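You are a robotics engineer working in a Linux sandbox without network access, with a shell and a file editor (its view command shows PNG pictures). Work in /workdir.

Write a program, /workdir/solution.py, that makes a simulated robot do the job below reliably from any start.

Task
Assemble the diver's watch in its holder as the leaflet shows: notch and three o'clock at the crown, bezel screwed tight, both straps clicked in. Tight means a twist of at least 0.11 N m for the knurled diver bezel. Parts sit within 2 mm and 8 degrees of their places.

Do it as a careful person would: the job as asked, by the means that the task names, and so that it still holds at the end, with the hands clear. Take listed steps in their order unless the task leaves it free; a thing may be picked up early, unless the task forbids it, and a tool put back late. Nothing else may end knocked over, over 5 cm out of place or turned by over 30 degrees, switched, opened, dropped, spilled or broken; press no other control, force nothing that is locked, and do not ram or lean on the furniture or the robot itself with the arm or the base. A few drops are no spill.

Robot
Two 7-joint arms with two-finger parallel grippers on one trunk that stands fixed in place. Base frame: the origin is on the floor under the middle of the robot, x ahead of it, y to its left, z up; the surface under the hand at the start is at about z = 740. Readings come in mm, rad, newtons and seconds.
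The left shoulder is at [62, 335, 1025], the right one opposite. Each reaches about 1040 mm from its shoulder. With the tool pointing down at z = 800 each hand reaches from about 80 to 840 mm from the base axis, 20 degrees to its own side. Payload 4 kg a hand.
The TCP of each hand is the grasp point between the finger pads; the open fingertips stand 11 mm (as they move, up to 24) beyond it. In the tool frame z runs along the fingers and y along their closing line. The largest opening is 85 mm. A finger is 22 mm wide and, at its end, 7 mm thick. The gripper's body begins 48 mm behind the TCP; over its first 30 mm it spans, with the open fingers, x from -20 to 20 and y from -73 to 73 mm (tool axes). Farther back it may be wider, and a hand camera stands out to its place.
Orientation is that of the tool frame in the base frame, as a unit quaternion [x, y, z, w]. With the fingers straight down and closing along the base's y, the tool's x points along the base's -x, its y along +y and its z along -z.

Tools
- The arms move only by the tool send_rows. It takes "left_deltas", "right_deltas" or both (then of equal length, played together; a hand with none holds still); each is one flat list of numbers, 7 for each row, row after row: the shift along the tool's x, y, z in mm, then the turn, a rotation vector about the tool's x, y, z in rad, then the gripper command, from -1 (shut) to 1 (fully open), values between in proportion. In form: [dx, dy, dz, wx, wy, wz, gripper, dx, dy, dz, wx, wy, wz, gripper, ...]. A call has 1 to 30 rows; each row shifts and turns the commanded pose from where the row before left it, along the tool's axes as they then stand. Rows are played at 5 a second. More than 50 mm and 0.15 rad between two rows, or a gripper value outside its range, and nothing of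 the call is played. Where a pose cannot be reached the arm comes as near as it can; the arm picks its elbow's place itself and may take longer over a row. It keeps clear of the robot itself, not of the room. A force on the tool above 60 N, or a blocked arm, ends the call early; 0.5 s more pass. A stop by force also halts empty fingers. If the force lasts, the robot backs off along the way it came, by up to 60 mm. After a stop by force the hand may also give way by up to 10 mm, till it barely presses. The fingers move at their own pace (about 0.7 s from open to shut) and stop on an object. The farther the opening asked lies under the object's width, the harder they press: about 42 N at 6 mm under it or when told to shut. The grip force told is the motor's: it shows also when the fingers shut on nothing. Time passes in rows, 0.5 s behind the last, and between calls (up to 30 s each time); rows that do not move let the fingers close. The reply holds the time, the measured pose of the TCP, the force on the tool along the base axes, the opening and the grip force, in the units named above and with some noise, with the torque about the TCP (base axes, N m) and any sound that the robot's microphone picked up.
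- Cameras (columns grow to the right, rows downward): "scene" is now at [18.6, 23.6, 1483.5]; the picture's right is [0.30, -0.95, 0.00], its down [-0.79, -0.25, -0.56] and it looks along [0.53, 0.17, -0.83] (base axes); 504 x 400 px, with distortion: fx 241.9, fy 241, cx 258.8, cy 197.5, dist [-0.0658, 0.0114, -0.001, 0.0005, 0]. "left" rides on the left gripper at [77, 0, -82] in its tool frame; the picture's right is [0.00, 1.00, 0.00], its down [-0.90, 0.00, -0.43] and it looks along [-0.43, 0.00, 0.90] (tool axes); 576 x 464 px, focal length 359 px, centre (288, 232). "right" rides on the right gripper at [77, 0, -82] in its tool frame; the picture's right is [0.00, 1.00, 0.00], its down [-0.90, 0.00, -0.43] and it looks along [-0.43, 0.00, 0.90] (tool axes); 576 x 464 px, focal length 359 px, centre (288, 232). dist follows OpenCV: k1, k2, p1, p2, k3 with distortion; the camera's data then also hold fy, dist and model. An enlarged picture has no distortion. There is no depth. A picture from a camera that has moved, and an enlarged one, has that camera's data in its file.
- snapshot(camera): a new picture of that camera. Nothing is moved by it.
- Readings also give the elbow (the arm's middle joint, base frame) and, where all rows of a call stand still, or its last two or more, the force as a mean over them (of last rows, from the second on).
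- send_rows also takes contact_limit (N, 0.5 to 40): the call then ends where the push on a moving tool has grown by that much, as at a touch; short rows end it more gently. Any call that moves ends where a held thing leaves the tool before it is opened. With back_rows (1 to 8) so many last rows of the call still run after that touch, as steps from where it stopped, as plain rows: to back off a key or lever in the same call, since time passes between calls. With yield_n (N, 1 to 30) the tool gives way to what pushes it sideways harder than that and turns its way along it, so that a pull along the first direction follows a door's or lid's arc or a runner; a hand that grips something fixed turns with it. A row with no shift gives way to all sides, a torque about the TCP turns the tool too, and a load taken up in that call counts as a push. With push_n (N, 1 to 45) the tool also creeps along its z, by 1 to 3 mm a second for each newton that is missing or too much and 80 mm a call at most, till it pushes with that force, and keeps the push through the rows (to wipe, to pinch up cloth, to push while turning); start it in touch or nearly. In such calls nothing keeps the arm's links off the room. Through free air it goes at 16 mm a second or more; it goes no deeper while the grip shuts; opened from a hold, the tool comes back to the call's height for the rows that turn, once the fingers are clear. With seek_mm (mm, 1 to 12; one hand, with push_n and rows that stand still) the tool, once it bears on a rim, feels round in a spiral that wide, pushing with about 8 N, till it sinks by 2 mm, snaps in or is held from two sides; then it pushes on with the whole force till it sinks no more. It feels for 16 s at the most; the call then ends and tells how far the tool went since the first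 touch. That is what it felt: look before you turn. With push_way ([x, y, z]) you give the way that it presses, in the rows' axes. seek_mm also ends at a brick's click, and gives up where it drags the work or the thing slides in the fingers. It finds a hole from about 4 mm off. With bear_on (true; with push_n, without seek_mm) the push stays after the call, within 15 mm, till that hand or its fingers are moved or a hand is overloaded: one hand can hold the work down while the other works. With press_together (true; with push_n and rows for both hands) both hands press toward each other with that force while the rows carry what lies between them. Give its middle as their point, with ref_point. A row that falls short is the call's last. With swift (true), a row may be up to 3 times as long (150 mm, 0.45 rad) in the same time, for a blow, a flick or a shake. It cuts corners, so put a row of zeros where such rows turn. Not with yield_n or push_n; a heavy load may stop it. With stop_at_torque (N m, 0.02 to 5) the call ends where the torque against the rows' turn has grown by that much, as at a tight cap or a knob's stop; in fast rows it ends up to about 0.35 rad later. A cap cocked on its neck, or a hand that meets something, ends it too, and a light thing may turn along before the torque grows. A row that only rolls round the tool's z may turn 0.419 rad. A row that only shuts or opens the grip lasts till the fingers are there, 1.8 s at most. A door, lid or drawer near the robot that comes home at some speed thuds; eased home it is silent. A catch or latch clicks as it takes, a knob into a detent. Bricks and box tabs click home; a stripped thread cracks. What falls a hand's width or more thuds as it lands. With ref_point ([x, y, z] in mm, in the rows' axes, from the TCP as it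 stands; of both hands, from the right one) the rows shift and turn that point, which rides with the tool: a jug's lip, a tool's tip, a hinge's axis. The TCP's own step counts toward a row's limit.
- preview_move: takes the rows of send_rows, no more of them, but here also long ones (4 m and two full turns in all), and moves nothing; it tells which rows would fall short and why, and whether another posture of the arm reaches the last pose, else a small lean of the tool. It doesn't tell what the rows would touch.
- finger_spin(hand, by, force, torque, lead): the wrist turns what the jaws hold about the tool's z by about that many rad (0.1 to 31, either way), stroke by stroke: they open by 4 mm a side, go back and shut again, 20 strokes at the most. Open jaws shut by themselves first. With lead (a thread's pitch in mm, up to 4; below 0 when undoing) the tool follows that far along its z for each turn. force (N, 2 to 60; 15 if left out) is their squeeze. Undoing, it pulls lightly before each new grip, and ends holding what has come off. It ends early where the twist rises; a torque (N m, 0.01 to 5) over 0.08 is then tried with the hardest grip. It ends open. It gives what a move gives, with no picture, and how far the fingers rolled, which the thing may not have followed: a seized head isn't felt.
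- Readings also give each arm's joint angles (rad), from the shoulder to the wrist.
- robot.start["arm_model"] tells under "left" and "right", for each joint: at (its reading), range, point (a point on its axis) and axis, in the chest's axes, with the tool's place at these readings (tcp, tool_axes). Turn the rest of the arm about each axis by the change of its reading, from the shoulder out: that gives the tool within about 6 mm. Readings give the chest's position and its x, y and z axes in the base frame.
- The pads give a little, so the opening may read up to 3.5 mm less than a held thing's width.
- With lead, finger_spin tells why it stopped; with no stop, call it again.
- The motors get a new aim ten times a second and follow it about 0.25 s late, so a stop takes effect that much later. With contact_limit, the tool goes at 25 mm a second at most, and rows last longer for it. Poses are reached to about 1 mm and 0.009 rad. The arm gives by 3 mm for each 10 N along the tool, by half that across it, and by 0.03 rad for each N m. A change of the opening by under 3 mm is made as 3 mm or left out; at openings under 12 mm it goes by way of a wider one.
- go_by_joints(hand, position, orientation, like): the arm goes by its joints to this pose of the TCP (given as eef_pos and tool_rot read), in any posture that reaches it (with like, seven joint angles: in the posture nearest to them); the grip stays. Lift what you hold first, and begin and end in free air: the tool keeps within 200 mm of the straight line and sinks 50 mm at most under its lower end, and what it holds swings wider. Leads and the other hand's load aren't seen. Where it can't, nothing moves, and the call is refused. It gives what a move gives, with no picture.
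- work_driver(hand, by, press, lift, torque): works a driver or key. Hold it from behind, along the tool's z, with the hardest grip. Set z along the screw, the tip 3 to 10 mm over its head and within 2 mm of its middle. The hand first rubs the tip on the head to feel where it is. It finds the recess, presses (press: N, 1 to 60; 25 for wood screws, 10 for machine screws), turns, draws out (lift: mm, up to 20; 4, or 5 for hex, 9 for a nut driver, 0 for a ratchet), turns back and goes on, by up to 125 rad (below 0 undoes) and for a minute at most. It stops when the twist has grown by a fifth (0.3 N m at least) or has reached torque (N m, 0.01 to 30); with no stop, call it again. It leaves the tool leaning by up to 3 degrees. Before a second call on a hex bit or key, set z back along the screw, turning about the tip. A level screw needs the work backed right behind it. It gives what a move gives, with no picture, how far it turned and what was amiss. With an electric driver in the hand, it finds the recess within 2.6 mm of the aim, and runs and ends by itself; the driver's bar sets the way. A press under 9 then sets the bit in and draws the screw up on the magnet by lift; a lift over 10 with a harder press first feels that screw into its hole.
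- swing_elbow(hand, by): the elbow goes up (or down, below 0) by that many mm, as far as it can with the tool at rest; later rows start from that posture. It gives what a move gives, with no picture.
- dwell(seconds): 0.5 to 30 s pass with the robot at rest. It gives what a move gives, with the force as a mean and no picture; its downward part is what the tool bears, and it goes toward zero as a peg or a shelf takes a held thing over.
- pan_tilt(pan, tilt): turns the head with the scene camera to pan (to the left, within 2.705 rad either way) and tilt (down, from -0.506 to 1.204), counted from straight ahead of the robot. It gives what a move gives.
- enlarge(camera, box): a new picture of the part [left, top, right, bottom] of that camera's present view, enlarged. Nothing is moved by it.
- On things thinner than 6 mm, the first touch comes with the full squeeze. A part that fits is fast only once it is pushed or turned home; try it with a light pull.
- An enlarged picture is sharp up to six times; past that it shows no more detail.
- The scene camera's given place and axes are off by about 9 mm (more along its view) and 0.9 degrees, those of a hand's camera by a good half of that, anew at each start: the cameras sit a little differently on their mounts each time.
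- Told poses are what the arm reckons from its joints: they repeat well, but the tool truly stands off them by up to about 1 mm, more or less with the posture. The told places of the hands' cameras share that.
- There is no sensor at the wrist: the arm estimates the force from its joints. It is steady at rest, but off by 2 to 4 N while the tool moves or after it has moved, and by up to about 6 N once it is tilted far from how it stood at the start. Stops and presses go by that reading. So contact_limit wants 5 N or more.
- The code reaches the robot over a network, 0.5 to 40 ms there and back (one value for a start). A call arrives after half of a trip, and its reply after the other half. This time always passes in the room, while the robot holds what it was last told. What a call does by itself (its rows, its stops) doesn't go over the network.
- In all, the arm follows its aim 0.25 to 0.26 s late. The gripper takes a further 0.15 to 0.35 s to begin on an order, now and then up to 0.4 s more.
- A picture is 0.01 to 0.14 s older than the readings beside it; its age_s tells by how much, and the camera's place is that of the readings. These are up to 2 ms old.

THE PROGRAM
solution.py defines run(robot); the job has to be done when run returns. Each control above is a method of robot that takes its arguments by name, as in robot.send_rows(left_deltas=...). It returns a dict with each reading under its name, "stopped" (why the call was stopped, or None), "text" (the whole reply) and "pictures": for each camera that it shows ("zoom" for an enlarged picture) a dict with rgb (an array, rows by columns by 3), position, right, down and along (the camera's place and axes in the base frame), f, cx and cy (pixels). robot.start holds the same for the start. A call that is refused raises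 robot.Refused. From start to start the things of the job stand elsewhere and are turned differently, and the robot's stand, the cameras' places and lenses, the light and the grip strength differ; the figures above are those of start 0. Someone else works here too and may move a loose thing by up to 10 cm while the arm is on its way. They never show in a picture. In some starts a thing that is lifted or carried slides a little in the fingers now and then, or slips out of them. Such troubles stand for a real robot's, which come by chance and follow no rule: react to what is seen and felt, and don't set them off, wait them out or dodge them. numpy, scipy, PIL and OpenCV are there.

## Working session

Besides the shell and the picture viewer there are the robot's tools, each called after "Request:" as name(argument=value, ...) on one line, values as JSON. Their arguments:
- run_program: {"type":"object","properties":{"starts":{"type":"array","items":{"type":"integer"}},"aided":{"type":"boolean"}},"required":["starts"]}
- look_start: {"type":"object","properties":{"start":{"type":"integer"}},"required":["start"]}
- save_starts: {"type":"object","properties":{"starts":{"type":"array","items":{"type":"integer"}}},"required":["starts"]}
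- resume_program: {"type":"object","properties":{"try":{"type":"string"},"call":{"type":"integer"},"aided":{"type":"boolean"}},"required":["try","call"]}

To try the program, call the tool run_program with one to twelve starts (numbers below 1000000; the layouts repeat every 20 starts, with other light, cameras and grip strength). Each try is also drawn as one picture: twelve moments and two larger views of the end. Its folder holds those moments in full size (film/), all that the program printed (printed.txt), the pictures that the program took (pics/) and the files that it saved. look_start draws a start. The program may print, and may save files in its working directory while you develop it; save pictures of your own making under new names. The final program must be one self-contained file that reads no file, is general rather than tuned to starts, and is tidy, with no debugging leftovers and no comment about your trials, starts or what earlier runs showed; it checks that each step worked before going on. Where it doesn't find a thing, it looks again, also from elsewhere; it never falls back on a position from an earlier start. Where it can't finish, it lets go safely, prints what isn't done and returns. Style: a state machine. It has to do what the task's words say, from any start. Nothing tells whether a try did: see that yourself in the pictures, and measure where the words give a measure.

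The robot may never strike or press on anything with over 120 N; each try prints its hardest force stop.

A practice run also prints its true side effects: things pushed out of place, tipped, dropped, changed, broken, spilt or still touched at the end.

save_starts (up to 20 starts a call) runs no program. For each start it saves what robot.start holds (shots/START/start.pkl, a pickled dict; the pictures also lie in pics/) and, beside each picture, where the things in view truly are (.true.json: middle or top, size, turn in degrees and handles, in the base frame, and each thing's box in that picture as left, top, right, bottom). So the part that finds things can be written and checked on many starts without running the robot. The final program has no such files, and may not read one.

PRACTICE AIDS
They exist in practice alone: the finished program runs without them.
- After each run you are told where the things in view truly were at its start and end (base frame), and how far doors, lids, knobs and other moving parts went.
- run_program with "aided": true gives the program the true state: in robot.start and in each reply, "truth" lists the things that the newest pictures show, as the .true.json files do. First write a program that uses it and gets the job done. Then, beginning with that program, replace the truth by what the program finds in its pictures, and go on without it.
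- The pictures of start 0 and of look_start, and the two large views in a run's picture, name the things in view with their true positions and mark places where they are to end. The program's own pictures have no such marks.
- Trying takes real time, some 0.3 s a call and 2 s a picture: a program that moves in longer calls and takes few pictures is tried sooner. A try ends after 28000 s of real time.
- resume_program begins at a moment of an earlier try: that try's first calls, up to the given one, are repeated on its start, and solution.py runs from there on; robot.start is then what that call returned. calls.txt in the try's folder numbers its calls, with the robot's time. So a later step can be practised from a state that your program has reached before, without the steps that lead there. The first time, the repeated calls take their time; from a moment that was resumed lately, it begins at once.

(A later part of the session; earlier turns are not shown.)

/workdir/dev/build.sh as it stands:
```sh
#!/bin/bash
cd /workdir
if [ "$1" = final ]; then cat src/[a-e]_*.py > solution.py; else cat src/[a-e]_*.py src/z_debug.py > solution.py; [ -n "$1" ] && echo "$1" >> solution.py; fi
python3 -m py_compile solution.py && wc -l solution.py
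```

```bash
cd /workdir; cat src/d_arm.py; cat src/z_debug.py
```

```text
# ---------------------------------------------------------------- the arm

DOWN = np.diag([1.0, -1.0, -1.0])      # fingers down, the camera on the side of +x
UPRIGHT_REACH = (245.0, 705.0)         # nearer to the shoulder or farther from it, the hand has to lean
WRIST_TURN = 140.0                     # how far to either side of the arm's direction the camera can stand
WRIST_TO_TIPS = 330.0
SMALL_STEP = 2.3                       # the shortest step that the arm follows well


class Trouble(Exception):
    """Something did not go as planned."""


class Arm:
    """An arm with its gripper and camera. Keeps track of the pose that it has commanded."""

    def __init__(self, robot, hand):
        self.robot, self.hand, self.reading, self.heard = robot, hand, robot.start, ""
        self.aim = self.tool
        self.set_out = self.aim.p             # where the last move began
        self.opening = min(self.width, 85.0)
        chest = Pose(robot.start["chest position"], np.array(robot.start["chest axes"]).T)
        self.shoulder = chest(robot.start["arm_model"][hand]["point"][1])
        picture = robot.start["pictures"][hand]
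        self.told_mount = self.tool.inverse() * self.camera_of(picture)
        self.camera = Camera(self.told_mount)
        self.frame = np.array(picture["rgb"].shape[1::-1])
        self.focus, self.centre = picture["f"], np.array([picture["cx"], picture["cy"]])

    def read(self, name):
        return self.reading.get(f"{self.hand}_{name}")

    @staticmethod
    def camera_of(picture):
        axes = np.c_[picture["right"], picture["down"], picture["along"]]
        return Pose(picture["position"], Rotation.from_matrix(axes).as_matrix())

    @property
    def tool(self):
        return Pose(self.read("eef_pos"), Rotation.from_quat(self.read("tool_rot")).as_matrix())

    @property
    def width(self):
        return self.read("width")

    @property
    def tips(self):
        return self.tool([0, 0, tip_length(self.width)])

    @property
    def force(self):
        return np.array(self.read("mean force") or self.read("wrist_force"))

    @property
    def twist(self):
        return self.read("moment")[2]

    @property
    def holds(self):
        return self.read("grip_force") > 2.5 and self.width > 3

    def call(self, control, **arguments):
        reply = getattr(self.robot, control)(**arguments)
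        self.heard += "".join(line for line in reply["text"].splitlines() if line.startswith("heard"))
        if "left_eef_pos" in reply:
            self.reading = reply
        return reply

    def bearing(self, pose):
        """To which side of the hand the camera stands, within the range that the wrist can turn through."""
        middle = -15 if self.hand == "left" else 50
        return wrap(pose.yaw - middle) + middle

    def azimuth(self, point):
        return math.degrees(math.atan2(point[1] - self.shoulder[1], point[0] - self.shoulder[0]))

    def lean(self, point):
        """How far the fingers have to tip outwards to reach a point."""
        away = math.dist(point[:2], self.shoulder[:2])
        return math.degrees(math.asin(np.clip((away - np.clip(away, *UPRIGHT_REACH)) / WRIST_TO_TIPS, -0.5, 0.5)))

    def over(self, tips, side, width, pitch=0):
        """The tool's pose with the fingertips at a point and the camera to that side.

        With a pitch the fingers point that much towards the side, and their low corners are at the point.
        """
        azimuth = self.azimuth(tips)
        if pitch:
            return Pose(tips, turn(z=side) @ turn(y=-pitch) @ DOWN) * Pose((11, 0, -tip_length(width)))
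        axes = turn(z=azimuth) @ turn(y=-self.lean(tips)) @ turn(z=side - azimuth) @ DOWN
        return Pose(tips, axes) * Pose((0, 0, -tip_length(width)))

    def way_to(self, goal, step, turn_step):
        """Evenly spaced poses from the commanded one to a goal, turning the way that the wrist can."""
        start, sides = self.aim, (self.bearing(self.aim), self.bearing(goal))
        first, last = turn(z=-sides[0]) @ start.R, turn(z=-sides[1]) @ goal.R
        nod = Rotation.from_matrix(last @ first.T).as_rotvec(degrees=True)
        count = math.ceil(max(np.linalg.norm(goal.p - start.p) / step,
                              (abs(sides[1] - sides[0]) + np.linalg.norm(nod)) / turn_step, 0.5))
        return [Pose(start.p + share * (goal.p - start.p),
                     turn(z=sides[0] + share * (sides[1] - sides[0])) @ turn(*(share * nod)) @ first)
                for share in np.arange(1, count + 1) / count]

    def rows_to(self, goal, step, turn_step):
        for pose in self.way_to(goal, step, turn_step):
            change, self.aim = self.aim.inverse() * pose, pose
            yield [*change.p, *Rotation.from_matrix(change.R).as_rotvec()]

    def move(self, *goals, step=25.0, turn_step=8.0, rest=1, may_stop=False, **options):
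        """Go through the goals, then stand still for some rows. Tells whether the move was stopped."""
        self.set_out = self.aim.p
        rows = [row for goal in goals for row in self.rows_to(goal, step, turn_step)] + [[0] * 6] * rest
        fell_short = False
        for first in range(0, len(rows), 30):
            numbers = [float(v) for row in rows[first:first + 30] for v in (*row, self.opening / 42.5 - 1)]
            reply = self.call("send_rows", **{f"{self.hand}_deltas": numbers}, **options)
            if reply["stopped"]:
                self.aim = self.tool
                if may_stop:
                    return True
                raise Trouble(reply["stopped"])
            fell_short |= "out of reach" in reply["text"]
        if fell_short:
            miss, self.aim = self.aim.inverse() * self.tool, self.tool
            if not may_stop and (np.linalg.norm(miss.p) > 4 or Rotation.from_matrix(miss.R).magnitude() > 0.05):
                raise Trouble("the place is out of reach")
        return False

    def cross_to(self, goal):
        """Move in legs, and raise the elbow whenever a turn of the hand has swung it out towards the wall."""
        for leg in self.way_to(goal, 1000, 48):
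            elbow = Pose(self.shoulder, turn(z=self.azimuth(self.tool.p))).local(self.read("elbow"))
            if elbow[1] > 20 and self.hand == "left" and self.tool.tilt < 30:
                self.call("swing_elbow", hand=self.hand, by=40)
            self.move(leg)

    def swing_to(self, goal):
        """Go by the joints, into the posture that has the elbow up and so away from any wall."""
        azimuth = math.radians(self.azimuth(goal.p))
        posture = [-azimuth, 0.4, 0, 1.8, 0, 1, azimuth - math.radians(self.bearing(goal))]
        stopped = self.call("go_by_joints", hand=self.hand, position=goal.p.tolist(), like=posture,
                            orientation=Rotation.from_matrix(goal.R).as_quat().tolist())["stopped"]
        self.aim = self.tool
        if stopped:
            raise Trouble(stopped)
        self.move(rest=2)

    def waiting_by(self, point):
        """A pose with the fingers down, out of the other hand's way, from which to turn and point at that place."""
        return self.over([point[0] - 80, self.shoulder[1], point[2] + 60], 0, 0)

    def stand_up(self, point):
        """If the fingers point sideways at that place, draw them back and turn them down."""
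        if self.tool.tilt > 45:
            self.move(self.tool * Pose((0, 0, -60)), step=10, may_stop=True)
            self.cross_to(self.waiting_by(point))

    def shift(self, by, **options):
        return self.move(self.aim.shifted(by), **options)

    def relax(self):
        """Stop pushing: command the pose that the hand has."""
        self.move(Pose(self.tool.p, self.aim.R), step=4, may_stop=True)

    def rise(self, by):
        """Straight up, gently when it is not far."""
        if by > 1:
            self.shift(UP * by, step=6 if by < 40 else 12, rest=0)

    def open_to(self, width):
        if abs(width - self.opening) > 0.1:
            self.opening = float(np.clip(width, 0, 85))
            if self.move(rest=3, may_stop=True):
                self.move(rest=3, may_stop=True)

    def land(self, goal, within=0.3, askew=2.0, back=UP):
        """Come to a pose exactly: each approach scatters a little, so repeat it until one is good."""
        tips = [0, 0, tip_length(self.width)]
        short = 0
        for attempt in range(12):
            self.move(goal.shifted(3 * back), goal, step=6)
            miss, turned = self.tool(tips) - goal(tips), wrap(self.tool.yaw - goal.yaw)
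            if max(math.hypot(*miss[:2]) / within, abs(turned) / askew) < 1 + attempt / 12 and abs(miss[2]) < 0.4:
                return
            short = short + 1 if miss @ back > 1 else 0
            if miss @ back > 2.5 or short > 2:
                break
            share = max(0.3, 0.8 / (attempt + 1))
            self.aim = Pose(self.aim.p + share * miss, turn(z=share * turned) @ self.aim.R)
        if np.linalg.norm(miss) > 1:
            raise Trouble("something is in the way of the hand")

    def feel(self, way, depth, limit):
        """Step along a way until the push has grown to the limit. Returns the push."""
        self.move(rest=2)
        idle, push, count = self.force, 0.0, math.ceil(depth / SMALL_STEP)
        for _ in range(count):
            self.shift(way * SMALL_STEP, rest=2)
            push = (idle - self.force) @ way
            if push > limit:
                break
        return push

    def picture(self, corner, share):
        """An enlarged picture of a share of the camera's view, from that corner on."""
        corner = np.clip(corner, 0, (1 - share) * self.frame)
        bounds = [round(v) for v in (*corner, *(corner + share * self.frame))]
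        picture = self.call("enlarge", camera=self.hand, box=bounds)["pictures"]["zoom"]
        axes = self.camera_of(picture).R @ self.told_mount.R.T
        return View(self.camera, picture, Pose(self.tool.p, axes), self.width)

    def look(self, point, size):
        """An enlarged picture that shows at least size mm round a point."""
        seen = (self.tool * self.camera.mount).local(point)
        share = np.clip(self.focus * size / seen[2] / self.frame[1], 1 / 6, 1)
        return self.picture(self.centre + self.focus * seen[:2] / seen[2] - share * self.frame / 2, share)

    def unwind(self):
        """Lift the empty hand and give the arm its usual posture."""
        self.shift(UP * max(0, TABLE_Z + 150 - self.tips[2]), step=12, may_stop=True)
        self.open_to(85)
        self.swing_to(self.over(self.tips + UP * 30, 0, 85))

    def look_down_from(self, eye):
        """Enlarged pictures that together show all there is under a place, bar the strip behind the fingers."""
        self.rise(TABLE_Z + 150 - self.tips[2])
        self.open_to(85)
        self.swing_to(Pose(eye, turn(z=-90) @ DOWN) * self.told_mount.inverse())
        views = [self.picture(self.frame * [across, down], 0.38) for down in (0, 0.36) for across in (0, 0.31, 0.62)]
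        self.swing_to(self.over([*eye[:2], TABLE_Z + 180], 0, 85))
        return views

    def park(self):
        """Up and out of the other hand's way, to its own side."""
        self.rise(TABLE_Z + 260 - self.tips[2])
        self.cross_to(Pose([self.aim.p[0], 1.15 * self.shoulder[1], self.aim.p[2]], self.aim.R))




# ======== development only ========
import pickle as _pk, time as _time, traceback as _tb
np.set_printoptions(suppress=True, precision=2, linewidth=200)
_D = dict(job=None, n=0, views=0, state="", log=open("log.txt", "w"), truth={})
def _log(*a):
    print(*a, file=_D["log"], flush=True)
def _ps(p): return "%s yaw %.1f tilt %.1f" % (p.p, p.yaw, p.tilt)
def _rel(p):
    j = _D["job"]
    return _ps(j.holder.inverse() * p) if j and j.holder else _ps(p)
_call = Arm.call
def _dcall(self, control, **k):
    r = _call(self, control, **k); _D["n"] += 1
    extra = [x for x in r["text"].splitlines() if x.startswith(("heard", "stopped")) or "leant" in x or "out of reach" in x and control == "send_rows"]
    if extra: _log("      !", _D["n"], control, [x[:160] for x in extra])
    if control == "send_rows" and _D["state"] in ("CLICK", "TIGHTEN", "SLIDE_IN", "LAY_ON", "CENTRE", "SQUARE", "NUDGE", "FEEL", "DRAG", "STIR") and _D["job"].holder:
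        h = _D["job"].holder
        _log("      .", _D["n"], "tips", h.local(self.tips), "b %.1f" % wrap(self.tool.yaw - h.yaw), "F", self.force @ h.R, "Mz", self.twist, "w", self.width, self.read("grip_force"))
    if control != "enlarge" and _D["state"] == "TURN_OVER":
        _log("      .", _D["n"], self.hand, "tips", self.tips, "z", self.tool.R[:, 2], "off %.1f" % np.linalg.norm(self.tool.p - self.aim.p), "F", self.force, "w", self.width, self.read("grip_force"), self.read("joint angles"), self.read("elbow"))
    if "left_elbow" in r and r["left_elbow"][1] > _D.get("elbow", 300) + 10:
        _D["elbow"] = r["left_elbow"][1]; _log("      elbow", r["left_elbow"], self.tool.p, r["left_joint angles"])
    for t in r.get("truth", []):
        if any(w in t["name"] for w in ("diver", "casing", "dial movement", "orange dial", "parts board")):
            v = (t["centre"], t["yaw"], t["tilt"], t["foot_top_z"])
            if _D["truth"].get(t["name"]) != v:
                _D["truth"][t["name"]] = v; _log("      T", t["name"], *v)
    return r
Arm.call = _dcall
_picture = Arm.picture
def _dpicture(self, *a):
    v = _picture(self, *a); _D["views"] += 1; v.id = _D["views"]
    j = _D["job"]; P = lambda p: None if p is None else (p.p, p.R)
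    _pk.dump(dict(rgb=v.raw, f=v.f, centre=v.centre, tool=P(v.tool), width=v.width, mount=P(v.camera.mount), gain=v.camera.gain.copy(),
                  state=_D["state"], step=len(STEPS) - len(j.steps), holder=P(j.holder), case=P(j.case), held=P(j.held), part=P(j.part), truth=dict(_D["truth"])),
             open("v%03d.pkl" % v.id, "wb"))
    return v
Arm.picture = _dpicture
_fit = fit
def fit(views, thing, pose, doubt, others=(), about=None):
    p, met = _fit(views, thing, pose, doubt, others, about)
    d = (about or pose).inverse() * p * pose.inverse() * (about or pose)
    _log("    fit", thing.name, [v.id for v in views], _rel(p), "met %.2f" % met, "moved", d.p, Rotation.from_matrix(d.R).as_rotvec(degrees=True))
    _pk.dump((thing.name, [v.id for v in views], (p.p, p.R), met, (pose.p, pose.R), doubt, [(t.name, (q.p, q.R)) for t, q in others], about and (about.p, about.R), _D["state"]), open("fits.pkl", "ab"))
    return p, met
_turned = turned_to_key
def turned_to_key(views, thing, pose):
    r = _turned(views, thing, pose); _log("    key", thing.name, "%.2f" % r[1]); return r
_calibrate = calibrate
def calibrate(camera, told, holder, sightings):
    h, miss = _calibrate(camera, told, holder, sightings)
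    d = told.inverse() * camera.mount
    _log("    cal", d.p, Rotation.from_matrix(d.R).as_rotvec(degrees=True), _ps(h), "miss %.2f" % miss)
    return h, miss
_survey = survey
def survey(views, things, middle, taken, bounds=(-np.inf, np.inf), changed=None):
    r = _survey(views, things, middle, taken, bounds, changed)
    if changed is not None: _log("    stray", _D["job"].stray)
    if changed is not None: cv2.imwrite("changed%03d.png" % views[0].id, np.uint8(changed * 255))
    for t, ps_ in r.items(): _log("    survey", t.name, [(*np.round(p.p[:2]).tolist(), round(p.yaw)) for p in ps_])
    return r
_land = Arm.land
def _dland(self, goal, *a, **k):
    n = _D["n"]
    try: _land(self, goal, *a, **k)
    finally:
        t = [0, 0, tip_length(self.width)]
        _log("    land", _D["n"] - n, self.tool(t) - goal(t), "yaw %.2f" % wrap(self.tool.yaw - goal.yaw), "F", self.force)
Arm.land = _dland
_P = lambda p: None if p is None else (p.p, p.R)
_Q = lambda p: None if p is None else Pose(*p)
def _snap(j, name):
    a = j.arm
    _pk.dump(dict(n=_D["n"], state=name, step=len(STEPS) - len(j.steps), holder=_P(j.holder), case=_P(j.case), part=_P(j.part), held=_P(j.held), placed=j.placed,
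                  places={t.name: [_P(p) for p in ps] for t, ps in j.places.items()}, aim=_P(a.aim), opening=a.opening, shoulder=a.shoulder, told=_P(a.told_mount), mount=_P(a.camera.mount),
                  gain=a.camera.gain.copy(), frame=a.frame, focus=a.focus, centre=a.centre, heard=a.heard, boards=[(BOARDS.index(b), _P(p)) for b, p in j.boards], grip2=j.grip and (vars(j.grip.waist), _P(j.grip.tool), j.grip.width, j.grip.grounded, j.grip.proper), troubles=j.troubles, lost_at=_P(j.lost_at), tries={k.name: v for k, v in j.tries.items() if k.name != name}), open("snap.pkl", "ab"))
def _restore(robot, d):
    _init = Arm.__init__
    def init(a, robot, hand):
        a.robot, a.hand, a.reading, a.heard = robot, hand, robot.start, d["heard"]
        if hand == "right":
            a.shoulder = d["shoulder"] * [1, -1, 1]
            if "right_eef_pos" in robot.start: a.aim, a.opening = a.tool, min(85, a.width)
            return
        a.aim, a.opening, a.shoulder, a.told_mount = _Q(d["aim"]) or a.tool, d["opening"], d["shoulder"], _Q(d["told"])
        a.camera = Camera(_Q(d["mount"])); a.camera.gain = d["gain"] if "gain" in d else 1.08 / d["white"]; a.frame, a.focus, a.centre = d["frame"], d["focus"], d["centre"]
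    Arm.__init__ = init
    j = Assembly(robot); _D["n"] = d["n"]; _D["job"] = j
    j.steps = STEPS[d["step"]:]; j.calibrated = True; j.arm.set_out = j.arm.aim.p
    j.holder, j.case, j.part, j.held, j.placed = _Q(d["holder"]), _Q(d["case"]), _Q(d["part"]), _Q(d["held"]), d["placed"]
    by = {t.name: t for t in SURVEY_ORDER + [HOLDER]}
    j.places = {by[k]: [_Q(p) for p in v] for k, v in d["places"].items()}
    j.tries = Counter({State[k]: v for k, v in d["tries"].items()})
    j.boards = [(BOARDS[i], _Q(p)) for i, p in d.get("boards", [])]; j.troubles = d.get("troubles", 0); j.lost_at = _Q(d.get("lost_at"))
    j.grip = d.get("grip2") and Grip(Waist(**d["grip2"][0]), _Q(d["grip2"][1]), *d["grip2"][2:])
    return j
def _resume(b):
    import base64
    d = _D["snap"] = _pk.loads(base64.b64decode(b))
    return lambda robot: _restore(robot, d).run(State[d["state"]])
def _wrap(name):
    f = getattr(Assembly, name.lower())
    def g(self):
        _D["job"], _D["state"] = self, name
        _snap(self, name)
        if _D.get("stop") == (name, len(STEPS) - len(self.steps)): return State.END
        _log("%s %s  call %d t %.0f cpu %.0f w %.1f/%.1f" % (name, self.step.thing.name if self.steps else "", _D["n"], self.arm.reading["time_s"], _time.process_time(), self.arm.width, self.arm.reading["left_grip_force"]),
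             ("holder " + _ps(self.holder)) if name == "FIND" and len(self.steps) == 9 else "")
        try: return f(self)
        except Exception as e:
            _log("  TROUBLE", repr(e)); raise
    setattr(Assembly, name.lower(), g)
for _s in State:
    if hasattr(Assembly, _s.name.lower()): _wrap(_s.name)
_grips = Assembly.grips
def _dgrips(self, part, relief):
    g = sorted(_grips(self, part, relief), key=lambda o: o[0])
    for c, x in g[:1]: _log("    grip of", len(g), "part", _ps(self.part), "cost %.0f" % c, "side %.0f" % x.tool.yaw, "tips", x.tool([0, 0, tip_length(x.width)]) - self.part.p, "w %.1f" % x.width, "pitch", x.waist.pitch, "grounded", x.grounded, "proper", x.proper)
    return g
Assembly.grips = _dgrips
def _stress(drops=1, only=range(9), seed=0):
    rng = np.random.default_rng(seed + int(_time.time())); done = Counter(); cross = Arm.cross_to
    def cross_to(a, goal):
        j = _D["job"]; n = len(STEPS) - len(j.steps)
        if j.held is None or _D["state"] not in ("SET_DOWN", "SLIDE_IN", "LAY_ON") or done[n] >= drops or n not in only: return cross(a, goal)
        done[n] += 1; j.troubles = 0
        way = a.way_to(goal, 25, 8); k = int(rng.integers(0, max(1, len(way) - 1)))
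        rows = list(a.rows_to(goal, 25, 8))[:k + 3]
        _log("  DROP at row", k, "of", len(way))
        a.opening, a.set_out = a.width - 3, way[0].p
        a.call("send_rows", left_deltas=[float(v) for i, r in enumerate(rows) for v in (*r, ((j.grip.width + 8) if i >= k else j.grip.width - j.step.squeeze) / 42.5 - 1)])
        a.opening, a.aim = j.grip.width + 8, a.tool
        a.move(rest=3, may_stop=True)
        raise Trouble("dropped on purpose")
    Arm.cross_to = cross_to

def _flip(only=(0, 1, 2, 6)):
    done = set(); pick = Assembly.pick
    def p(j):
        n = len(STEPS) - len(j.steps); s = pick(j)
        if n in only and n not in done and s is j.step.put:
            done.add(n); j.troubles = 1; _log("  FLIP"); return State.TURN_OVER
        return s
    Assembly.pick = p

_leave = Assembly.leave
def _dleave(j):
    if not j.steps and j.arm.width > 20:
        for step in STEPS[7:]:
            seat = j.case * Pose(step.seat)
            views = j.views_of((seat.p + j.holder.p) / 2 + UP * 6, j.holder.yaw, 70 + abs(step.seat[1]))
            p, met = fit(views, step.thing, seat, step.thing.doubt(1.5, .8, 1, 3), [w for w in j.watch if w[0] is not step.thing])
            _log("  FINAL", step.thing.name, _ps(seat.inverse() * p), "%.2f" % met)
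    return _leave(j)
Assembly.leave = _dleave
```

```bash
cd /workdir; dev/build.sh; cp -r src /tmp/src_063
```

```text
1998 solution.py
```

Request:
run_program(starts=[132,133,134,135,136,137,138,139,140,141])

```text
start 132: the program ran to its end; ended at 795 s after 609 calls; force stops 0; side effects: none; picture: runs/063_start132/film.png
truly, at the start (base frame, mm): steel diver case middle [548.0, 285.0, 765.0], turned -85.0 degrees; notched casing ring middle [504.0, 355.0, 761.0], turned -85.0 degrees; blue dial movement middle [456.0, 277.0, 763.0], turned -85.0 degrees; stemmed diver crown middle [548.0, -8.0, 763.0], turned -114.0 degrees; orange dial ring middle [394.0, 345.0, 760.0], turned -85.0 degrees; thick diver crystal middle [366.0, 268.0, 761.0], turned -85.0 degrees; knurled diver bezel middle [517.0, -79.0, 763.0], turned -114.0 degrees; short diver strap middle [420.0, 42.0, 762.0], turned -114.0 degrees; long diver strap middle [388.0, -23.0, 761.0], turned -114.0 degrees; strap parts board middle [444.0, -8.0, 752.0], turned -114.0 degrees; case parts board middle [457.0, 313.0, 750.0], turned -85.0 degrees; clock battery middle [307.0, -227.0, 761.0], turned -90.0 degrees; rubber shaft washer middle [307.0, -305.0, 760.0], turned -90.0 degrees; washer board middle [307.0, -315.0, 750.0], turned -90.0 degrees; blue dial pan middle [470.0, -330.0, 760.0], turned -90.0 degrees
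truly, at the end (base frame, mm): steel diver case middle [420.0, 156.0, 770.0], turned -90.0 degrees; notched casing ring middle [421.0, 156.0, 768.0], turned -89.0 degrees; blue dial movement middle [420.0, 156.0, 769.0], turned -92.0 degrees; stemmed diver crown middle [420.0, 136.0, 768.0], turned -89.0 degrees; orange dial ring middle [420.0, 156.0, 773.0], turned -90.0 degrees; thick diver crystal middle [420.0, 156.0, 775.0], turned -91.0 degrees; knurled diver bezel middle [420.0, 156.0, 775.0], turned -116.0 degrees; short diver strap middle [489.0, 157.0, 769.0], turned -89.0 degrees; long diver strap middle [339.0, 157.0, 768.0], turned -91.0 degrees; case parts board middle [457.0, 313.0, 750.0], turned -85.0 degrees; strap parts board middle [444.0, -8.0, 752.0], turned -114.0 degrees; knurled shaft nut middle [307.0, -415.0, 762.0], turned -90.0 degrees; brass shaft washer middle [307.0, -360.0, 760.0], turned -90.0 degrees; rubber shaft washer middle [307.0, -305.0, 760.0], turned -90.0 degrees; blue dial pan middle [470.0, -330.0, 760.0], turned -90.0 degrees; washer board middle [307.0, -315.0, 750.0], turned -90.0 degrees
The watch is assembled.

start 133: the program ran to its end; ended at 760 s after 564 calls; force stops 0; side effects: none; picture: runs/063_start133/film.png
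truly, at the start (base frame, mm): steel diver case middle [615.0, 306.0, 765.0], turned -105.0 degrees; notched casing ring middle [598.0, 387.0, 761.0], turned -105.0 degrees; blue dial movement middle [525.0, 330.0, 763.0], turned -105.0 degrees; orange dial ring middle [492.0, 416.0, 760.0], turned -105.0 degrees; thick diver crystal middle [438.0, 354.0, 761.0], turned -105.0 degrees; knurled diver bezel middle [582.0, -45.0, 763.0], turned -110.0 degrees; short diver strap middle [477.0, 69.0, 762.0], turned -110.0 degrees; long diver strap middle [451.0, 2.0, 761.0], turned -110.0 degrees; wooden clock case middle [579.0, -465.0, 751.0], turned -90.0 degrees; case parts board middle [540.0, 364.0, 750.0], turned -105.0 degrees; knurled shaft nut middle [407.0, -365.0, 762.0], turned -90.0 degrees; brass shaft washer middle [407.0, -310.0, 760.0], turned -90.0 degrees; blue dial pan middle [570.0, -280.0, 760.0], turned -90.0 degrees; dial rest middle [570.0, -280.0, 746.0], turned -90.0 degrees; leaflet middle [814.0, -465.0, 873.0], turned -90.0 degrees; rubber shaft washer middle [407.0, -255.0, 760.0], turned -90.0 degrees
truly, at the end (base frame, mm): steel diver case middle [520.0, 206.0, 770.0], turned -90.0 degrees; notched casing ring middle [520.0, 206.0, 768.0], turned -91.0 degrees; blue dial movement middle [520.0, 206.0, 769.0], turned -91.0 degrees; stemmed diver crown middle [520.0, 186.0, 768.0], turned -90.0 degrees; orange dial ring middle [520.0, 206.0, 773.0], turned -91.0 degrees; thick diver crystal middle [520.0, 206.0, 775.0], turned -91.0 degrees; knurled diver bezel middle [520.0, 206.0, 775.0], turned -121.0 degrees; short diver strap middle [589.0, 207.0, 769.0], turned -89.0 degrees; long diver strap middle [439.0, 207.0, 768.0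], turned -90.0 degrees; case parts board middle [540.0, 363.0, 750.0], turned -105.0 degrees; strap parts board middle [505.0, 21.0, 752.0], turned -110.0 degrees; knurled shaft nut middle [407.0, -365.0, 762.0], turned -90.0 degrees; brass shaft washer middle [407.0, -310.0, 760.0], turned -90.0 degrees; wooden clock case middle [579.0, -465.0, 751.0], turned -90.0 degrees; blue dial pan middle [570.0, -280.0, 760.0], turned -90.0 degrees; dial rest middle [570.0, -280.0, 746.0], turned -90.0 degrees
The watch is assembled.

start 134: the program ran to its end; ended at 759 s after 553 calls; force stops 0; side effects: none; picture: runs/063_start134/film.png
truly, at the start (base frame, mm): steel diver case middle [513.0, 252.0, 765.0], turned -87.0 degrees; notched casing ring middle [471.0, 324.0, 761.0], turned -87.0 degrees; blue dial movement middle [421.0, 247.0, 763.0], turned -87.0 degrees; stemmed diver crown middle [590.0, -23.0, 763.0], turned -116.0 degrees; orange dial ring middle [361.0, 318.0, 760.0], turned -87.0 degrees; thick diver crystal middle [331.0, 242.0, 761.0], turned -87.0 degrees; knurled diver bezel middle [555.0, -92.0, 763.0], turned -116.0 degrees; short diver strap middle [464.0, 33.0, 762.0], turned -116.0 degrees; long diver strap middle [430.0, -30.0, 761.0], turned -116.0 degrees; strap parts board middle [486.0, -18.0, 752.0], turned -116.0 degrees; case parts board middle [424.0, 283.0, 750.0], turned -87.0 degrees; clock battery middle [357.0, -227.0, 761.0], turned -90.0 degrees; rubber shaft washer middle [357.0, -305.0, 760.0], turned -90.0 degrees; leaflet middle [780.0, 164.0, 873.0], turned -91.0 degrees; washer board middle [357.0, -315.0, 750.0], turned -90.0 degrees
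truly, at the end (base frame, mm): steel diver case middle [470.0, 156.0, 770.0], turned -90.0 degrees; notched casing ring middle [470.0, 156.0, 768.0], turned -91.0 degrees; blue dial movement middle [470.0, 156.0, 769.0], turned -89.0 degrees; stemmed diver crown middle [470.0, 137.0, 768.0], turned -90.0 degrees; orange dial ring middle [470.0, 157.0, 773.0], turned -92.0 degrees; thick diver crystal middle [470.0, 156.0, 775.0], turned -93.0 degrees; knurled diver bezel middle [470.0, 156.0, 775.0], turned -116.0 degrees; short diver strap middle [539.0, 157.0, 769.0], turned -89.0 degrees; long diver strap middle [389.0, 157.0, 768.0], turned -91.0 degrees; case parts board middle [424.0, 283.0, 750.0], turned -87.0 degrees; strap parts board middle [486.0, -18.0, 752.0], turned -116.0 degrees; knurled shaft nut middle [357.0, -415.0, 762.0], turned -90.0 degrees; brass shaft washer middle [357.0, -360.0, 760.0], turned -90.0 degrees; rubber shaft washer middle [357.0, -305.0, 760.0], turned -90.0 degrees; washer board middle [357.0, -315.0, 750.0], turned -90.0 degrees; clock battery middle [357.0, -227.0, 761.0], turned -90.0 degrees
REVIEW, watch: the crown is not at its seat
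The watch is assembled.

start 135: the program ran to its end; ended at 789 s after 596 calls; force stops 0; side effects: none; picture: runs/063_start135/film.png
truly, at the start (base frame, mm): steel diver case middle [620.0, 250.0, 765.0], turned -99.0 degrees; notched casing ring middle [593.0, 329.0, 761.0], turned -99.0 degrees; blue dial movement middle [528.0, 264.0, 763.0], turned -99.0 degrees; stemmed diver crown middle [648.0, 38.0, 763.0], turned -82.0 degrees; orange dial ring middle [484.0, 346.0, 760.0], turned -99.0 degrees; thick diver crystal middle [439.0, 278.0, 761.0], turned -99.0 degrees; knurled diver bezel middle [659.0, -39.0, 763.0], turned -82.0 degrees; short diver strap middle [512.0, 13.0, 762.0], turned -82.0 degrees; long diver strap middle [520.0, -59.0, 761.0], turned -82.0 degrees; case parts board middle [538.0, 299.0, 750.0], turned -99.0 degrees; clock battery middle [457.0, -227.0, 761.0], turned -90.0 degrees; strap parts board middle [560.0, -17.0, 752.0], turned -82.0 degrees; rubber shaft washer middle [457.0, -305.0, 760.0], turned -90.0 degrees; washer board middle [457.0, -315.0, 750.0], turned -90.0 degrees; brass shaft washer middle [457.0, -360.0, 760.0], turned -90.0 degrees; blue dial pan middle [620.0, -330.0, 760.0], turned -90.0 degrees
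truly, at the end (base frame, mm): steel diver case middle [570.0, 156.0, 770.0], turned -90.0 degrees; notched casing ring middle [570.0, 156.0, 768.0], turned -91.0 degrees; blue dial movement middle [570.0, 156.0, 769.0], turned -89.0 degrees; stemmed diver crown middle [570.0, 136.0, 768.0], turned -90.0 degrees; orange dial ring middle [570.0, 156.0, 773.0], turned -91.0 degrees; thick diver crystal middle [570.0, 156.0, 775.0], turned -89.0 degrees; knurled diver bezel middle [570.0, 156.0, 775.0], turned -174.0 degrees; short diver strap middle [639.0, 157.0, 769.0], turned -89.0 degrees; long diver strap middle [489.0, 157.0, 768.0], turned -91.0 degrees; case parts board middle [538.0, 299.0, 750.0], turned -99.0 degrees; strap parts board middle [560.0, -17.0, 752.0], turned -82.0 degrees; knurled shaft nut middle [457.0, -415.0, 762.0], turned -90.0 degrees; brass shaft washer middle [457.0, -360.0, 760.0], turned -90.0 degrees; rubber shaft washer middle [457.0, -305.0, 760.0], turned -90.0 degrees; leaflet middle [865.0, 121.0, 873.0], turned -83.0 degrees; washer board middle [457.0, -315.0, 750.0], turned -90.0 degrees
The watch is assembled.

start 136: the program ran to its end; ended at 773 s after 565 calls; force stops 0; side effects: none; picture: runs/063_start136/film.png
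truly, at the start (base frame, mm): steel diver case middle [575.0, 335.0, 765.0], turned -97.0 degrees; notched casing ring middle [547.0, 413.0, 761.0], turned -97.0 degrees; blue dial movement middle [483.0, 347.0, 763.0], turned -97.0 degrees; stemmed diver crown middle [624.0, 172.0, 763.0], turned -75.0 degrees; orange dial ring middle [438.0, 427.0, 760.0], turned -97.0 degrees; thick diver crystal middle [394.0, 358.0, 761.0], turned -97.0 degrees; knurled diver bezel middle [644.0, 97.0, 763.0], turned -75.0 degrees; short diver strap middle [492.0, 131.0, 762.0], turned -75.0 degrees; long diver strap middle [509.0, 61.0, 761.0], turned -75.0 degrees; clock battery middle [407.0, -127.0, 761.0], turned -90.0 degrees; strap parts board middle [543.0, 107.0, 752.0], turned -75.0 degrees; rubber shaft washer middle [407.0, -205.0, 760.0], turned -90.0 degrees; case parts board middle [492.0, 382.0, 750.0], turned -97.0 degrees; washer board middle [407.0, -215.0, 750.0], turned -90.0 degrees; brass shaft washer middle [407.0, -260.0, 760.0], turned -90.0 degrees; blue dial pan middle [570.0, -230.0, 760.0], turned -90.0 degrees
truly, at the end (base frame, mm): steel diver case middle [520.0, 256.0, 770.0], turned -90.0 degrees; notched casing ring middle [520.0, 256.0, 768.0], turned -91.0 degrees; blue dial movement middle [520.0, 256.0, 769.0], turned -90.0 degrees; stemmed diver crown middle [520.0, 236.0, 768.0], turned -90.0 degrees; orange dial ring middle [520.0, 257.0, 773.0], turned -90.0 degrees; thick diver crystal middle [520.0, 256.0, 775.0], turned -90.0 degrees; knurled diver bezel middle [520.0, 256.0, 775.0], turned -120.0 degrees; short diver strap middle [589.0, 256.0, 769.0], turned -90.0 degrees; long diver strap middle [439.0, 256.0, 768.0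], turned -90.0 degrees; case parts board middle [492.0, 382.0, 750.0], turned -97.0 degrees; strap parts board middle [543.0, 107.0, 752.0], turned -75.0 degrees; knurled shaft nut middle [407.0, -315.0, 762.0], turned -90.0 degrees; brass shaft washer middle [407.0, -260.0, 760.0], turned -90.0 degrees; rubber shaft washer middle [407.0, -205.0, 760.0], turned -90.0 degrees; washer board middle [407.0, -215.0, 750.0], turned -90.0 degrees; leaflet middle [827.0, 330.0, 873.0], turned -90.0 degrees
The watch is assembled.

start 137: the program ran to its end; ended at 946 s after 657 calls; force stops 0; side effects: none; picture: runs/063_start137/film.png
truly, at the start (base frame, mm): steel diver case middle [598.0, 296.0, 765.0], turned -77.0 degrees; notched casing ring middle [544.0, 359.0, 761.0], turned -77.0 degrees; blue dial movement middle [508.0, 274.0, 763.0], turned -77.0 degrees; stemmed diver crown middle [566.0, 72.0, 763.0], turned -79.0 degrees; orange dial ring middle [437.0, 334.0, 760.0], turned -77.0 degrees; thick diver crystal middle [420.0, 253.0, 761.0], turned -77.0 degrees; knurled diver bezel middle [582.0, -4.0, 763.0], turned -79.0 degrees; short diver strap middle [433.0, 40.0, 762.0], turned -79.0 degrees; long diver strap middle [444.0, -32.0, 761.0], turned -79.0 degrees; case parts board middle [505.0, 310.0, 750.0], turned -77.0 degrees; strap parts board middle [481.0, 13.0, 752.0], turned -79.0 degrees; clock battery middle [407.0, -227.0, 761.0], turned -90.0 degrees; rubber shaft washer middle [407.0, -305.0, 760.0], turned -90.0 degrees
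truly, at the end (base frame, mm): steel diver case middle [520.0, 156.0, 770.0], turned -90.0 degrees; notched casing ring middle [520.0, 156.0, 768.0], turned -91.0 degrees; blue dial movement middle [520.0, 156.0, 769.0], turned -91.0 degrees; stemmed diver crown middle [520.0, 136.0, 768.0], turned -90.0 degrees; orange dial ring middle [520.0, 156.0, 773.0], turned -91.0 degrees; thick diver crystal middle [520.0, 156.0, 775.0], turned -90.0 degrees; knurled diver bezel middle [520.0, 156.0, 775.0], turned -120.0 degrees; short diver strap middle [589.0, 157.0, 769.0], turned -89.0 degrees; long diver strap middle [438.0, 155.0, 768.0], turned -89.0 degrees; strap parts board middle [481.0, 13.0, 752.0], turned -79.0 degrees; case parts board middle [505.0, 310.0, 750.0], turned -77.0 degrees; knurled shaft nut middle [407.0, -415.0, 762.0], turned -90.0 degrees; brass shaft washer middle [407.0, -360.0, 760.0], turned -90.0 degrees; leaflet middle [785.0, 37.0, 873.0], turned -91.0 degrees; rubber shaft washer middle [407.0, -305.0, 760.0], turned -90.0 degrees; washer board middle [407.0, -315.0, 750.0], turned -90.0 degrees
SET_DOWN, case: stopped in row 7 (left hand): the held thing left the tool; the commanded pose is now the measured one
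The watch is assembled.

start 138: the program ran to its end; ended at 790 s after 589 calls; force stops 0; side effects: none; picture: runs/063_start138/film.png
truly, at the start (base frame, mm): steel diver case middle [628.0, 296.0, 765.0], turned -103.0 degrees; notched casing ring middle [608.0, 377.0, 761.0], turned -103.0 degrees; blue dial movement middle [538.0, 317.0, 763.0], turned -103.0 degrees; stemmed diver crown middle [572.0, 63.0, 763.0], turned -107.0 degrees; orange dial ring middle [501.0, 402.0, 760.0], turned -103.0 degrees; thick diver crystal middle [450.0, 338.0, 761.0], turned -103.0 degrees; knurled diver bezel middle [549.0, -11.0, 763.0], turned -107.0 degrees; short diver strap middle [439.0, 98.0, 762.0], turned -107.0 degrees; long diver strap middle [415.0, 30.0, 761.0], turned -107.0 degrees; clock battery middle [407.0, -177.0, 761.0], turned -90.0 degrees; strap parts board middle [469.0, 51.0, 752.0], turned -107.0 degrees; case parts board middle [551.0, 351.0, 750.0], turned -103.0 degrees; rubber shaft washer middle [407.0, -255.0, 760.0], turned -90.0 degrees; washer board middle [407.0, -265.0, 750.0], turned -90.0 degrees; brass shaft washer middle [407.0, -310.0, 760.0], turned -90.0 degrees; blue dial pan middle [570.0, -280.0, 760.0], turned -90.0 degrees
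truly, at the end (base frame, mm): steel diver case middle [520.0, 206.0, 770.0], turned -90.0 degrees; notched casing ring middle [520.0, 206.0, 768.0], turned -89.0 degrees; blue dial movement middle [520.0, 206.0, 769.0], turned -92.0 degrees; stemmed diver crown middle [520.0, 186.0, 768.0], turned -89.0 degrees; orange dial ring middle [520.0, 206.0, 773.0], turned -89.0 degrees; thick diver crystal middle [520.0, 206.0, 775.0], turned -90.0 degrees; knurled diver bezel middle [520.0, 206.0, 775.0], turned -117.0 degrees; short diver strap middle [589.0, 206.0, 769.0], turned -90.0 degrees; long diver strap middle [438.0, 207.0, 768.0], turned -91.0 degrees; strap parts board middle [469.0, 51.0, 752.0], turned -107.0 degrees; case parts board middle [551.0, 351.0, 750.0], turned -103.0 degrees; knurled shaft nut middle [407.0, -365.0, 762.0], turned -90.0 degrees; brass shaft washer middle [407.0, -310.0, 760.0], turned -90.0 degrees; rubber shaft washer middle [407.0, -255.0, 760.0], turned -90.0 degrees; washer board middle [407.0, -265.0, 750.0], turned -90.0 degrees; clock battery middle [407.0, -177.0, 761.0], turned -90.0 degrees
The watch is assembled.

start 139: the program ran to its end; ended at 874 s after 502 calls; force stops 0; side effects: none; picture: runs/063_start139/film.png
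truly, at the start (base frame, mm): steel diver case middle [534.0, 286.0, 765.0], turned -96.0 degrees; notched casing ring middle [504.0, 364.0, 761.0], turned -96.0 degrees; blue dial movement middle [442.0, 296.0, 763.0], turned -96.0 degrees; stemmed diver crown middle [497.0, 107.0, 763.0], turned -69.0 degrees; orange dial ring middle [395.0, 375.0, 760.0], turned -96.0 degrees; thick diver crystal middle [352.0, 305.0, 761.0], turned -96.0 degrees; knurled diver bezel middle [525.0, 35.0, 763.0], turned -69.0 degrees; short diver strap middle [371.0, 52.0, 762.0], turned -69.0 degrees; long diver strap middle [395.0, -16.0, 761.0], turned -69.0 degrees; strap parts board middle [424.0, 34.0, 752.0], turned -69.0 degrees; clock battery middle [357.0, -177.0, 761.0], turned -90.0 degrees; rubber shaft washer middle [357.0, -255.0, 760.0], turned -90.0 degrees; case parts board middle [450.0, 331.0, 750.0], turned -96.0 degrees; washer board middle [357.0, -265.0, 750.0], turned -90.0 degrees; brass shaft washer middle [357.0, -310.0, 760.0], turned -90.0 degrees; blue dial pan middle [520.0, -280.0, 760.0], turned -90.0 degrees
truly, at the end (base frame, mm): steel diver case middle [469.0, 206.0, 770.0], turned -91.0 degrees; notched casing ring middle [469.0, 205.0, 768.0], turned -90.0 degrees; blue dial movement middle [469.0, 205.0, 770.0], turned -91.0 degrees; stemmed diver crown middle [469.0, 186.0, 768.0], turned -91.0 degrees; orange dial ring middle [469.0, 205.0, 773.0], turned -91.0 degrees; thick diver crystal middle [469.0, 206.0, 776.0], turned -90.0 degrees; knurled diver bezel middle [525.0, 35.0, 763.0], turned -69.0 degrees; short diver strap middle [371.0, 52.0, 762.0], turned -69.0 degrees; long diver strap middle [395.0, -16.0, 761.0],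 turned -69.0 degrees; strap parts board middle [424.0, 34.0, 752.0], turned -69.0 degrees; leaflet middle [739.0, 113.0, 873.0], turned -83.0 degrees; knurled shaft nut middle [357.0, -365.0, 762.0], turned -90.0 degrees; case parts board middle [450.0, 331.0, 750.0], turned -96.0 degrees; brass shaft washer middle [357.0, -310.0, 760.0], turned -90.0 degrees; rubber shaft washer middle [357.0, -255.0, 760.0], turned -90.0 degrees; washer board middle [357.0, -265.0, 750.0], turned -90.0 degrees
FEEL, crystal: the fingers met nothing
The crystal is nowhere to be seen.
Not done: crystal, bezel, short strap, long strap

start 140: the program ran to its end; ended at 1106 s after 621 calls; force stops 0; side effects: none; picture: runs/063_start140/film.png
truly, at the start (base frame, mm): steel diver case middle [609.0, 238.0, 765.0], turned -101.0 degrees; notched casing ring middle [586.0, 318.0, 761.0], turned -101.0 degrees; blue dial movement middle [518.0, 255.0, 763.0], turned -101.0 degrees; stemmed diver crown middle [607.0, 64.0, 763.0], turned -99.0 degrees; orange dial ring middle [478.0, 338.0, 760.0], turned -101.0 degrees; thick diver crystal middle [430.0, 272.0, 761.0], turned -101.0 degrees; knurled diver bezel middle [595.0, -12.0, 763.0], turned -99.0 degrees; short diver strap middle [470.0, 81.0, 762.0], turned -99.0 degrees; long diver strap middle [456.0, 10.0, 761.0], turned -99.0 degrees; case parts board middle [530.0, 290.0, 750.0], turned -101.0 degrees; clock battery middle [407.0, -227.0, 761.0], turned -90.0 degrees; strap parts board middle [507.0, 38.0, 752.0], turned -99.0 degrees; rubber shaft washer middle [407.0, -305.0, 760.0], turned -90.0 degrees; leaflet middle [833.0, 200.0, 873.0], turned -95.0 degrees; washer board middle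 [407.0, -315.0, 750.0], turned -90.0 degrees; blue dial pan middle [570.0, -330.0, 760.0], turned -90.0 degrees
truly, at the end (base frame, mm): steel diver case middle [520.0, 156.0, 770.0], turned -90.0 degrees; notched casing ring middle [520.0, 156.0, 768.0], turned -90.0 degrees; blue dial movement middle [520.0, 156.0, 770.0], turned -90.0 degrees; stemmed diver crown middle [520.0, 136.0, 768.0], turned -90.0 degrees; orange dial ring middle [520.0, 156.0, 773.0], turned -90.0 degrees; thick diver crystal middle [520.0, 156.0, 776.0], turned -90.0 degrees; knurled diver bezel middle [595.0, -12.0, 763.0], turned -99.0 degrees; short diver strap middle [470.0, 81.0, 762.0], turned -99.0 degrees; long diver strap middle [456.0, 10.0, 761.0], turned -99.0 degrees; strap parts board middle [507.0, 38.0, 752.0], turned -99.0 degrees; case parts board middle [530.0, 290.0, 750.0], turned -101.0 degrees; knurled shaft nut middle [407.0, -415.0, 762.0], turned -90.0 degrees; brass shaft washer middle [407.0, -360.0, 760.0], turned -90.0 degrees; rubber shaft washer middle [407.0, -305.0, 760.0], turned -90.0 degrees; leaflet middle [833.0, 200.0, 873.0], turned -95.0 degrees; washer board middle [407.0, -315.0, 750.0], turned -90.0 degrees
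FEEL, crystal: the fingers met nothing
FIND, crystal: stopped in row 6 (left hand): the arm was blocked (upper arm on something outside); the commanded pose is now the measured one
FIND, crystal: stopped in row 6 (left hand): the arm was blocked (upper arm on something outside); the commanded pose is now the measured one
FIND, crystal: stopped in row 5 (left hand): the arm was blocked (upper arm on something outside); the commanded pose is now the measured one
The crystal is nowhere to be seen.
Not done: crystal, bezel, short strap, long strap

start 141: the program ran to its end; ended at 837 s after 651 calls; force stops 0; side effects: none; picture: runs/063_start141/film.png
truly, at the start (base frame, mm): steel diver case middle [662.0, 267.0, 765.0], turned -86.0 degrees; notched casing ring middle [619.0, 338.0, 761.0], turned -86.0 degrees; blue dial movement middle [569.0, 261.0, 763.0], turned -86.0 degrees; stemmed diver crown middle [619.0, 17.0, 763.0], turned -86.0 degrees; orange dial ring middle [509.0, 331.0, 760.0], turned -86.0 degrees; thick diver crystal middle [480.0, 254.0, 761.0], turned -86.0 degrees; knurled diver bezel middle [624.0, -61.0, 763.0], turned -86.0 degrees; short diver strap middle [482.0, 2.0, 762.0], turned -86.0 degrees; long diver strap middle [484.0, -70.0, 761.0], turned -86.0 degrees; strap parts board middle [527.0, -31.0, 752.0], turned -86.0 degrees; clock battery middle [457.0, -227.0, 761.0], turned -90.0 degrees; case parts board middle [572.0, 297.0, 750.0], turned -86.0 degrees; rubber shaft washer middle [457.0, -305.0, 760.0], turned -90.0 degrees; washer board middle [457.0, -315.0, 750.0], turned -90.0 degrees; brass shaft washer middle [457.0, -360.0, 760.0], turned -90.0 degrees; blue dial pan middle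 [620.0, -330.0, 760.0], turned -90.0 degrees
truly, at the end (base frame, mm): steel diver case middle [570.0, 156.0, 770.0], turned -90.0 degrees; notched casing ring middle [570.0, 156.0, 768.0], turned -92.0 degrees; blue dial movement middle [570.0, 156.0, 769.0], turned -92.0 degrees; stemmed diver crown middle [570.0, 136.0, 768.0], turned -90.0 degrees; orange dial ring middle [570.0, 156.0, 773.0], turned -93.0 degrees; thick diver crystal middle [570.0, 156.0, 775.0], turned -92.0 degrees; knurled diver bezel middle [570.0, 156.0, 775.0], turned -125.0 degrees; short diver strap middle [639.0, 157.0, 769.0], turned -89.0 degrees; long diver strap middle [488.0, 155.0, 768.0], turned -89.0 degrees; case parts board middle [572.0, 297.0, 750.0], turned -86.0 degrees; strap parts board middle [527.0, -31.0, 752.0], turned -86.0 degrees; knurled shaft nut middle [457.0, -415.0, 762.0], turned -90.0 degrees; brass shaft washer middle [457.0, -360.0, 760.0], turned -90.0 degrees; rubber shaft washer middle [457.0, -305.0, 760.0], turned -90.0 degrees; washer board middle [457.0, -315.0, 750.0], turned -90.0 degrees; clock battery middle [457.0, -227.0, 761.0], turned -90.0 degrees
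The watch is assembled.
```

```bash
cd /workdir; for s in 139 140 138 132; do echo == $s; awk '/^FEEL/{p=1;n=0} p{print; n++} n>11{exit}' runs/063_start$s/log.txt | cut -c1-170; done
```

```text
== 139
FEEL crystal  call 231 t 309 cpu 45 w 85.2/0.1 
      . 232 tips [-0.64  0.34 35.63] b -0.1 F [-0.7 -0.3  1.2] Mz 0.02 w 85.2 0.1
      . 233 tips [-0.6   0.46 22.3 ] b -0.1 F [-0.65 -0.3   1.08] Mz 0.02 w 0.0 27.8
      . 234 tips [-0.6   0.46 22.2 ] b -0.1 F [-0.66 -0.34  1.08] Mz 0.02 w 0.0 28.5
      . 235 tips [-0.6   0.46 22.3 ] b -0.1 F [-0.65 -0.33  1.1 ] Mz 0.03 w 0.0 28.1
      . 236 tips [-1.2  -0.34 19.4 ] b -0.1 F [-1.29  0.27 -0.09] Mz 0.18 w 0.0 28.5
      . 237 tips [-1.3  -0.24 17.5 ] b -0.1 F [-0.13 -0.13  0.7 ] Mz 0.14 w 0.0 28.2
      . 238 tips [-1.    0.06 15.2 ] b -0.1 F [-0.28 -1.29  0.28] Mz 0.14 w 0.0 27.9
      . 239 tips [-1.    0.26 13.1 ] b -0.1 F [ 0.73 -1.51  0.21] Mz 0.09 w 0.0 24.7
      . 240 tips [-0.97  0.39 12.8 ] b -0.1 F [ 0.34 -2.78  5.36] Mz 0.09 w 0.0 25.1
  TROUBLE Trouble('the fingers met nothing')
RECOVER crystal  call 240 t 320 cpu 45 w 0.0/25.1 
== 140
FEEL crystal  call 247 t 314 cpu 45 w 85.1/0.1 
      . 249 tips [-0.24 -0.13 34.68] b 0.3 F [ 0.4  0.3 -0.1] Mz -0.03 w 85.1 0.0
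      . 250 tips [-0.2  -0.13 21.3 ] b 0.3 F [ 0.46  0.36 -0.12] Mz -0.03 w 0.0 26.4
      . 251 tips [-0.2  -0.13 21.3 ] b 0.3 F [ 0.48  0.38 -0.13] Mz -0.02 w 0.0 26.6
      . 252 tips [-0.2  -0.13 21.3 ] b 0.3 F [ 0.49  0.37 -0.14] Mz -0.02 w 0.0 25.8
      . 253 tips [-0.3  -0.13 19.2 ] b 0.3 F [ 1.13 -0.27  0.09] Mz -0.02 w 0.0 26.0
      . 254 tips [-1.1   0.17 17.1 ] b 0.3 F [ 0.72  0.19 -0.35] Mz 0.15 w 0.0 25.9
      . 255 tips [-1.1  -0.03 15.1 ] b 0.3 F [ 1.65  0.14 -0.78] Mz 0.11 w 0.0 26.5
      . 256 tips [-0.8   0.37 13.4 ] b 0.3 F [ 0.52  1.12 -0.19] Mz 0.21 w 0.0 25.0
      . 257 tips [-0.63  0.9  13.2 ] b 0.3 F [0.18 0.42 4.29] Mz 0.21 w 0.0 24.3
  TROUBLE Trouble('the fingers met nothing')
RECOVER crystal  call 257 t 327 cpu 45 w 0.0/24.3 
== 138
FEEL crystal  call 235 t 305 cpu 43 w 85.1/0.0 
      . 236 tips [-1.1   0.17 35.88] b 0.4 F [-0.5 -2.  -0.8] Mz -0.15 w 85.1 0.1
      . 237 tips [-1.13  0.17 22.5 ] b 0.4 F [-0.5  -2.01 -0.9 ] Mz -0.15 w 0.0 34.0
      . 238 tips [-1.13  0.17 22.5 ] b 0.4 F [-0.49 -2.   -0.9 ] Mz -0.16 w 0.0 34.5
      . 239 tips [-1.13  0.17 22.5 ] b 0.4 F [-0.48 -1.99 -0.91] Mz -0.16 w 0.0 34.7
      . 240 tips [-1.13  0.07 20.2 ] b 0.4 F [-1.32 -1.2  -1.57] Mz -0.02 w 0.0 34.4
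      . 241 tips [-1.13  0.27 17.9 ] b 0.4 F [-2.66 -2.06 -0.9 ] Mz -0.01 w 0.0 34.7
      . 242 tips [-1.23  0.07 15.9 ] b 0.4 F [-1.36 -0.28  0.38] Mz 0.0 w 0.0 34.7
      . 243 tips [-2.03  0.26 13.2 ] b 0.4 F [-0.18 -2.65 -0.1 ] Mz -0.05 w 0.0 34.8
      . 244 tips [-1.33  0.57 12.9 ] b 0.4 F [ 0.89 -2.77  4.52] Mz -0.08 w 0.0 32.8
NEXT crystal  call 244 t 316 cpu 43 w 0.0/32.8 
FIND bezel  call 244 t 316 cpu 43 w 0.0/32.8 
== 132
FEEL crystal  call 260 t 330 cpu 45 w 84.8/0.1 
      . 262 tips [-0.14 -0.22 34.46] b -0.2 F [1.41 1.59 0.1 ] Mz -0.11 w 84.8 0.0
      . 263 tips [-1.01 -0.12 21.6 ] b -0.2 F [1.38 0.5  1.56] Mz 0.0 w 0.0 30.6
      . 264 tips [-1.01 -0.12 21.6 ] b -0.2 F [ 1.55 -0.09  2.1 ] Mz 0.0 w 0.0 30.9
      . 265 tips [-1.01 -0.12 21.6 ] b -0.2 F [ 1.56 -0.09  2.1 ] Mz 0.01 w 0.0 30.8
      . 266 tips [-1.01 -0.02 19.7 ] b -0.2 F [1.7  1.05 2.25] Mz 0.01 w 0.0 30.8
      . 267 tips [-1.01 -0.12 17.8 ] b -0.2 F [2.03 0.84 1.76] Mz 0.11 w 0.0 30.6
      . 268 tips [-0.91  0.28 15.1 ] b -0.2 F [ 1.71 -0.29  1.61] Mz 0.11 w 0.0 30.3
      . 269 tips [-1.11 -0.02 13.2 ] b -0.2 F [2.71 0.67 3.42] Mz 0.13 w 0.0 27.8
      . 270 tips [-0.71  0.15 12.8 ] b -0.2 F [1.89 0.47 9.18] Mz 0.14 w 0.0 27.5
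NEXT crystal  call 270 t 343 cpu 45 w 0.0/27.5 
FIND bezel  call 270 t 343 cpu 45 w 0.0/27.5 
```

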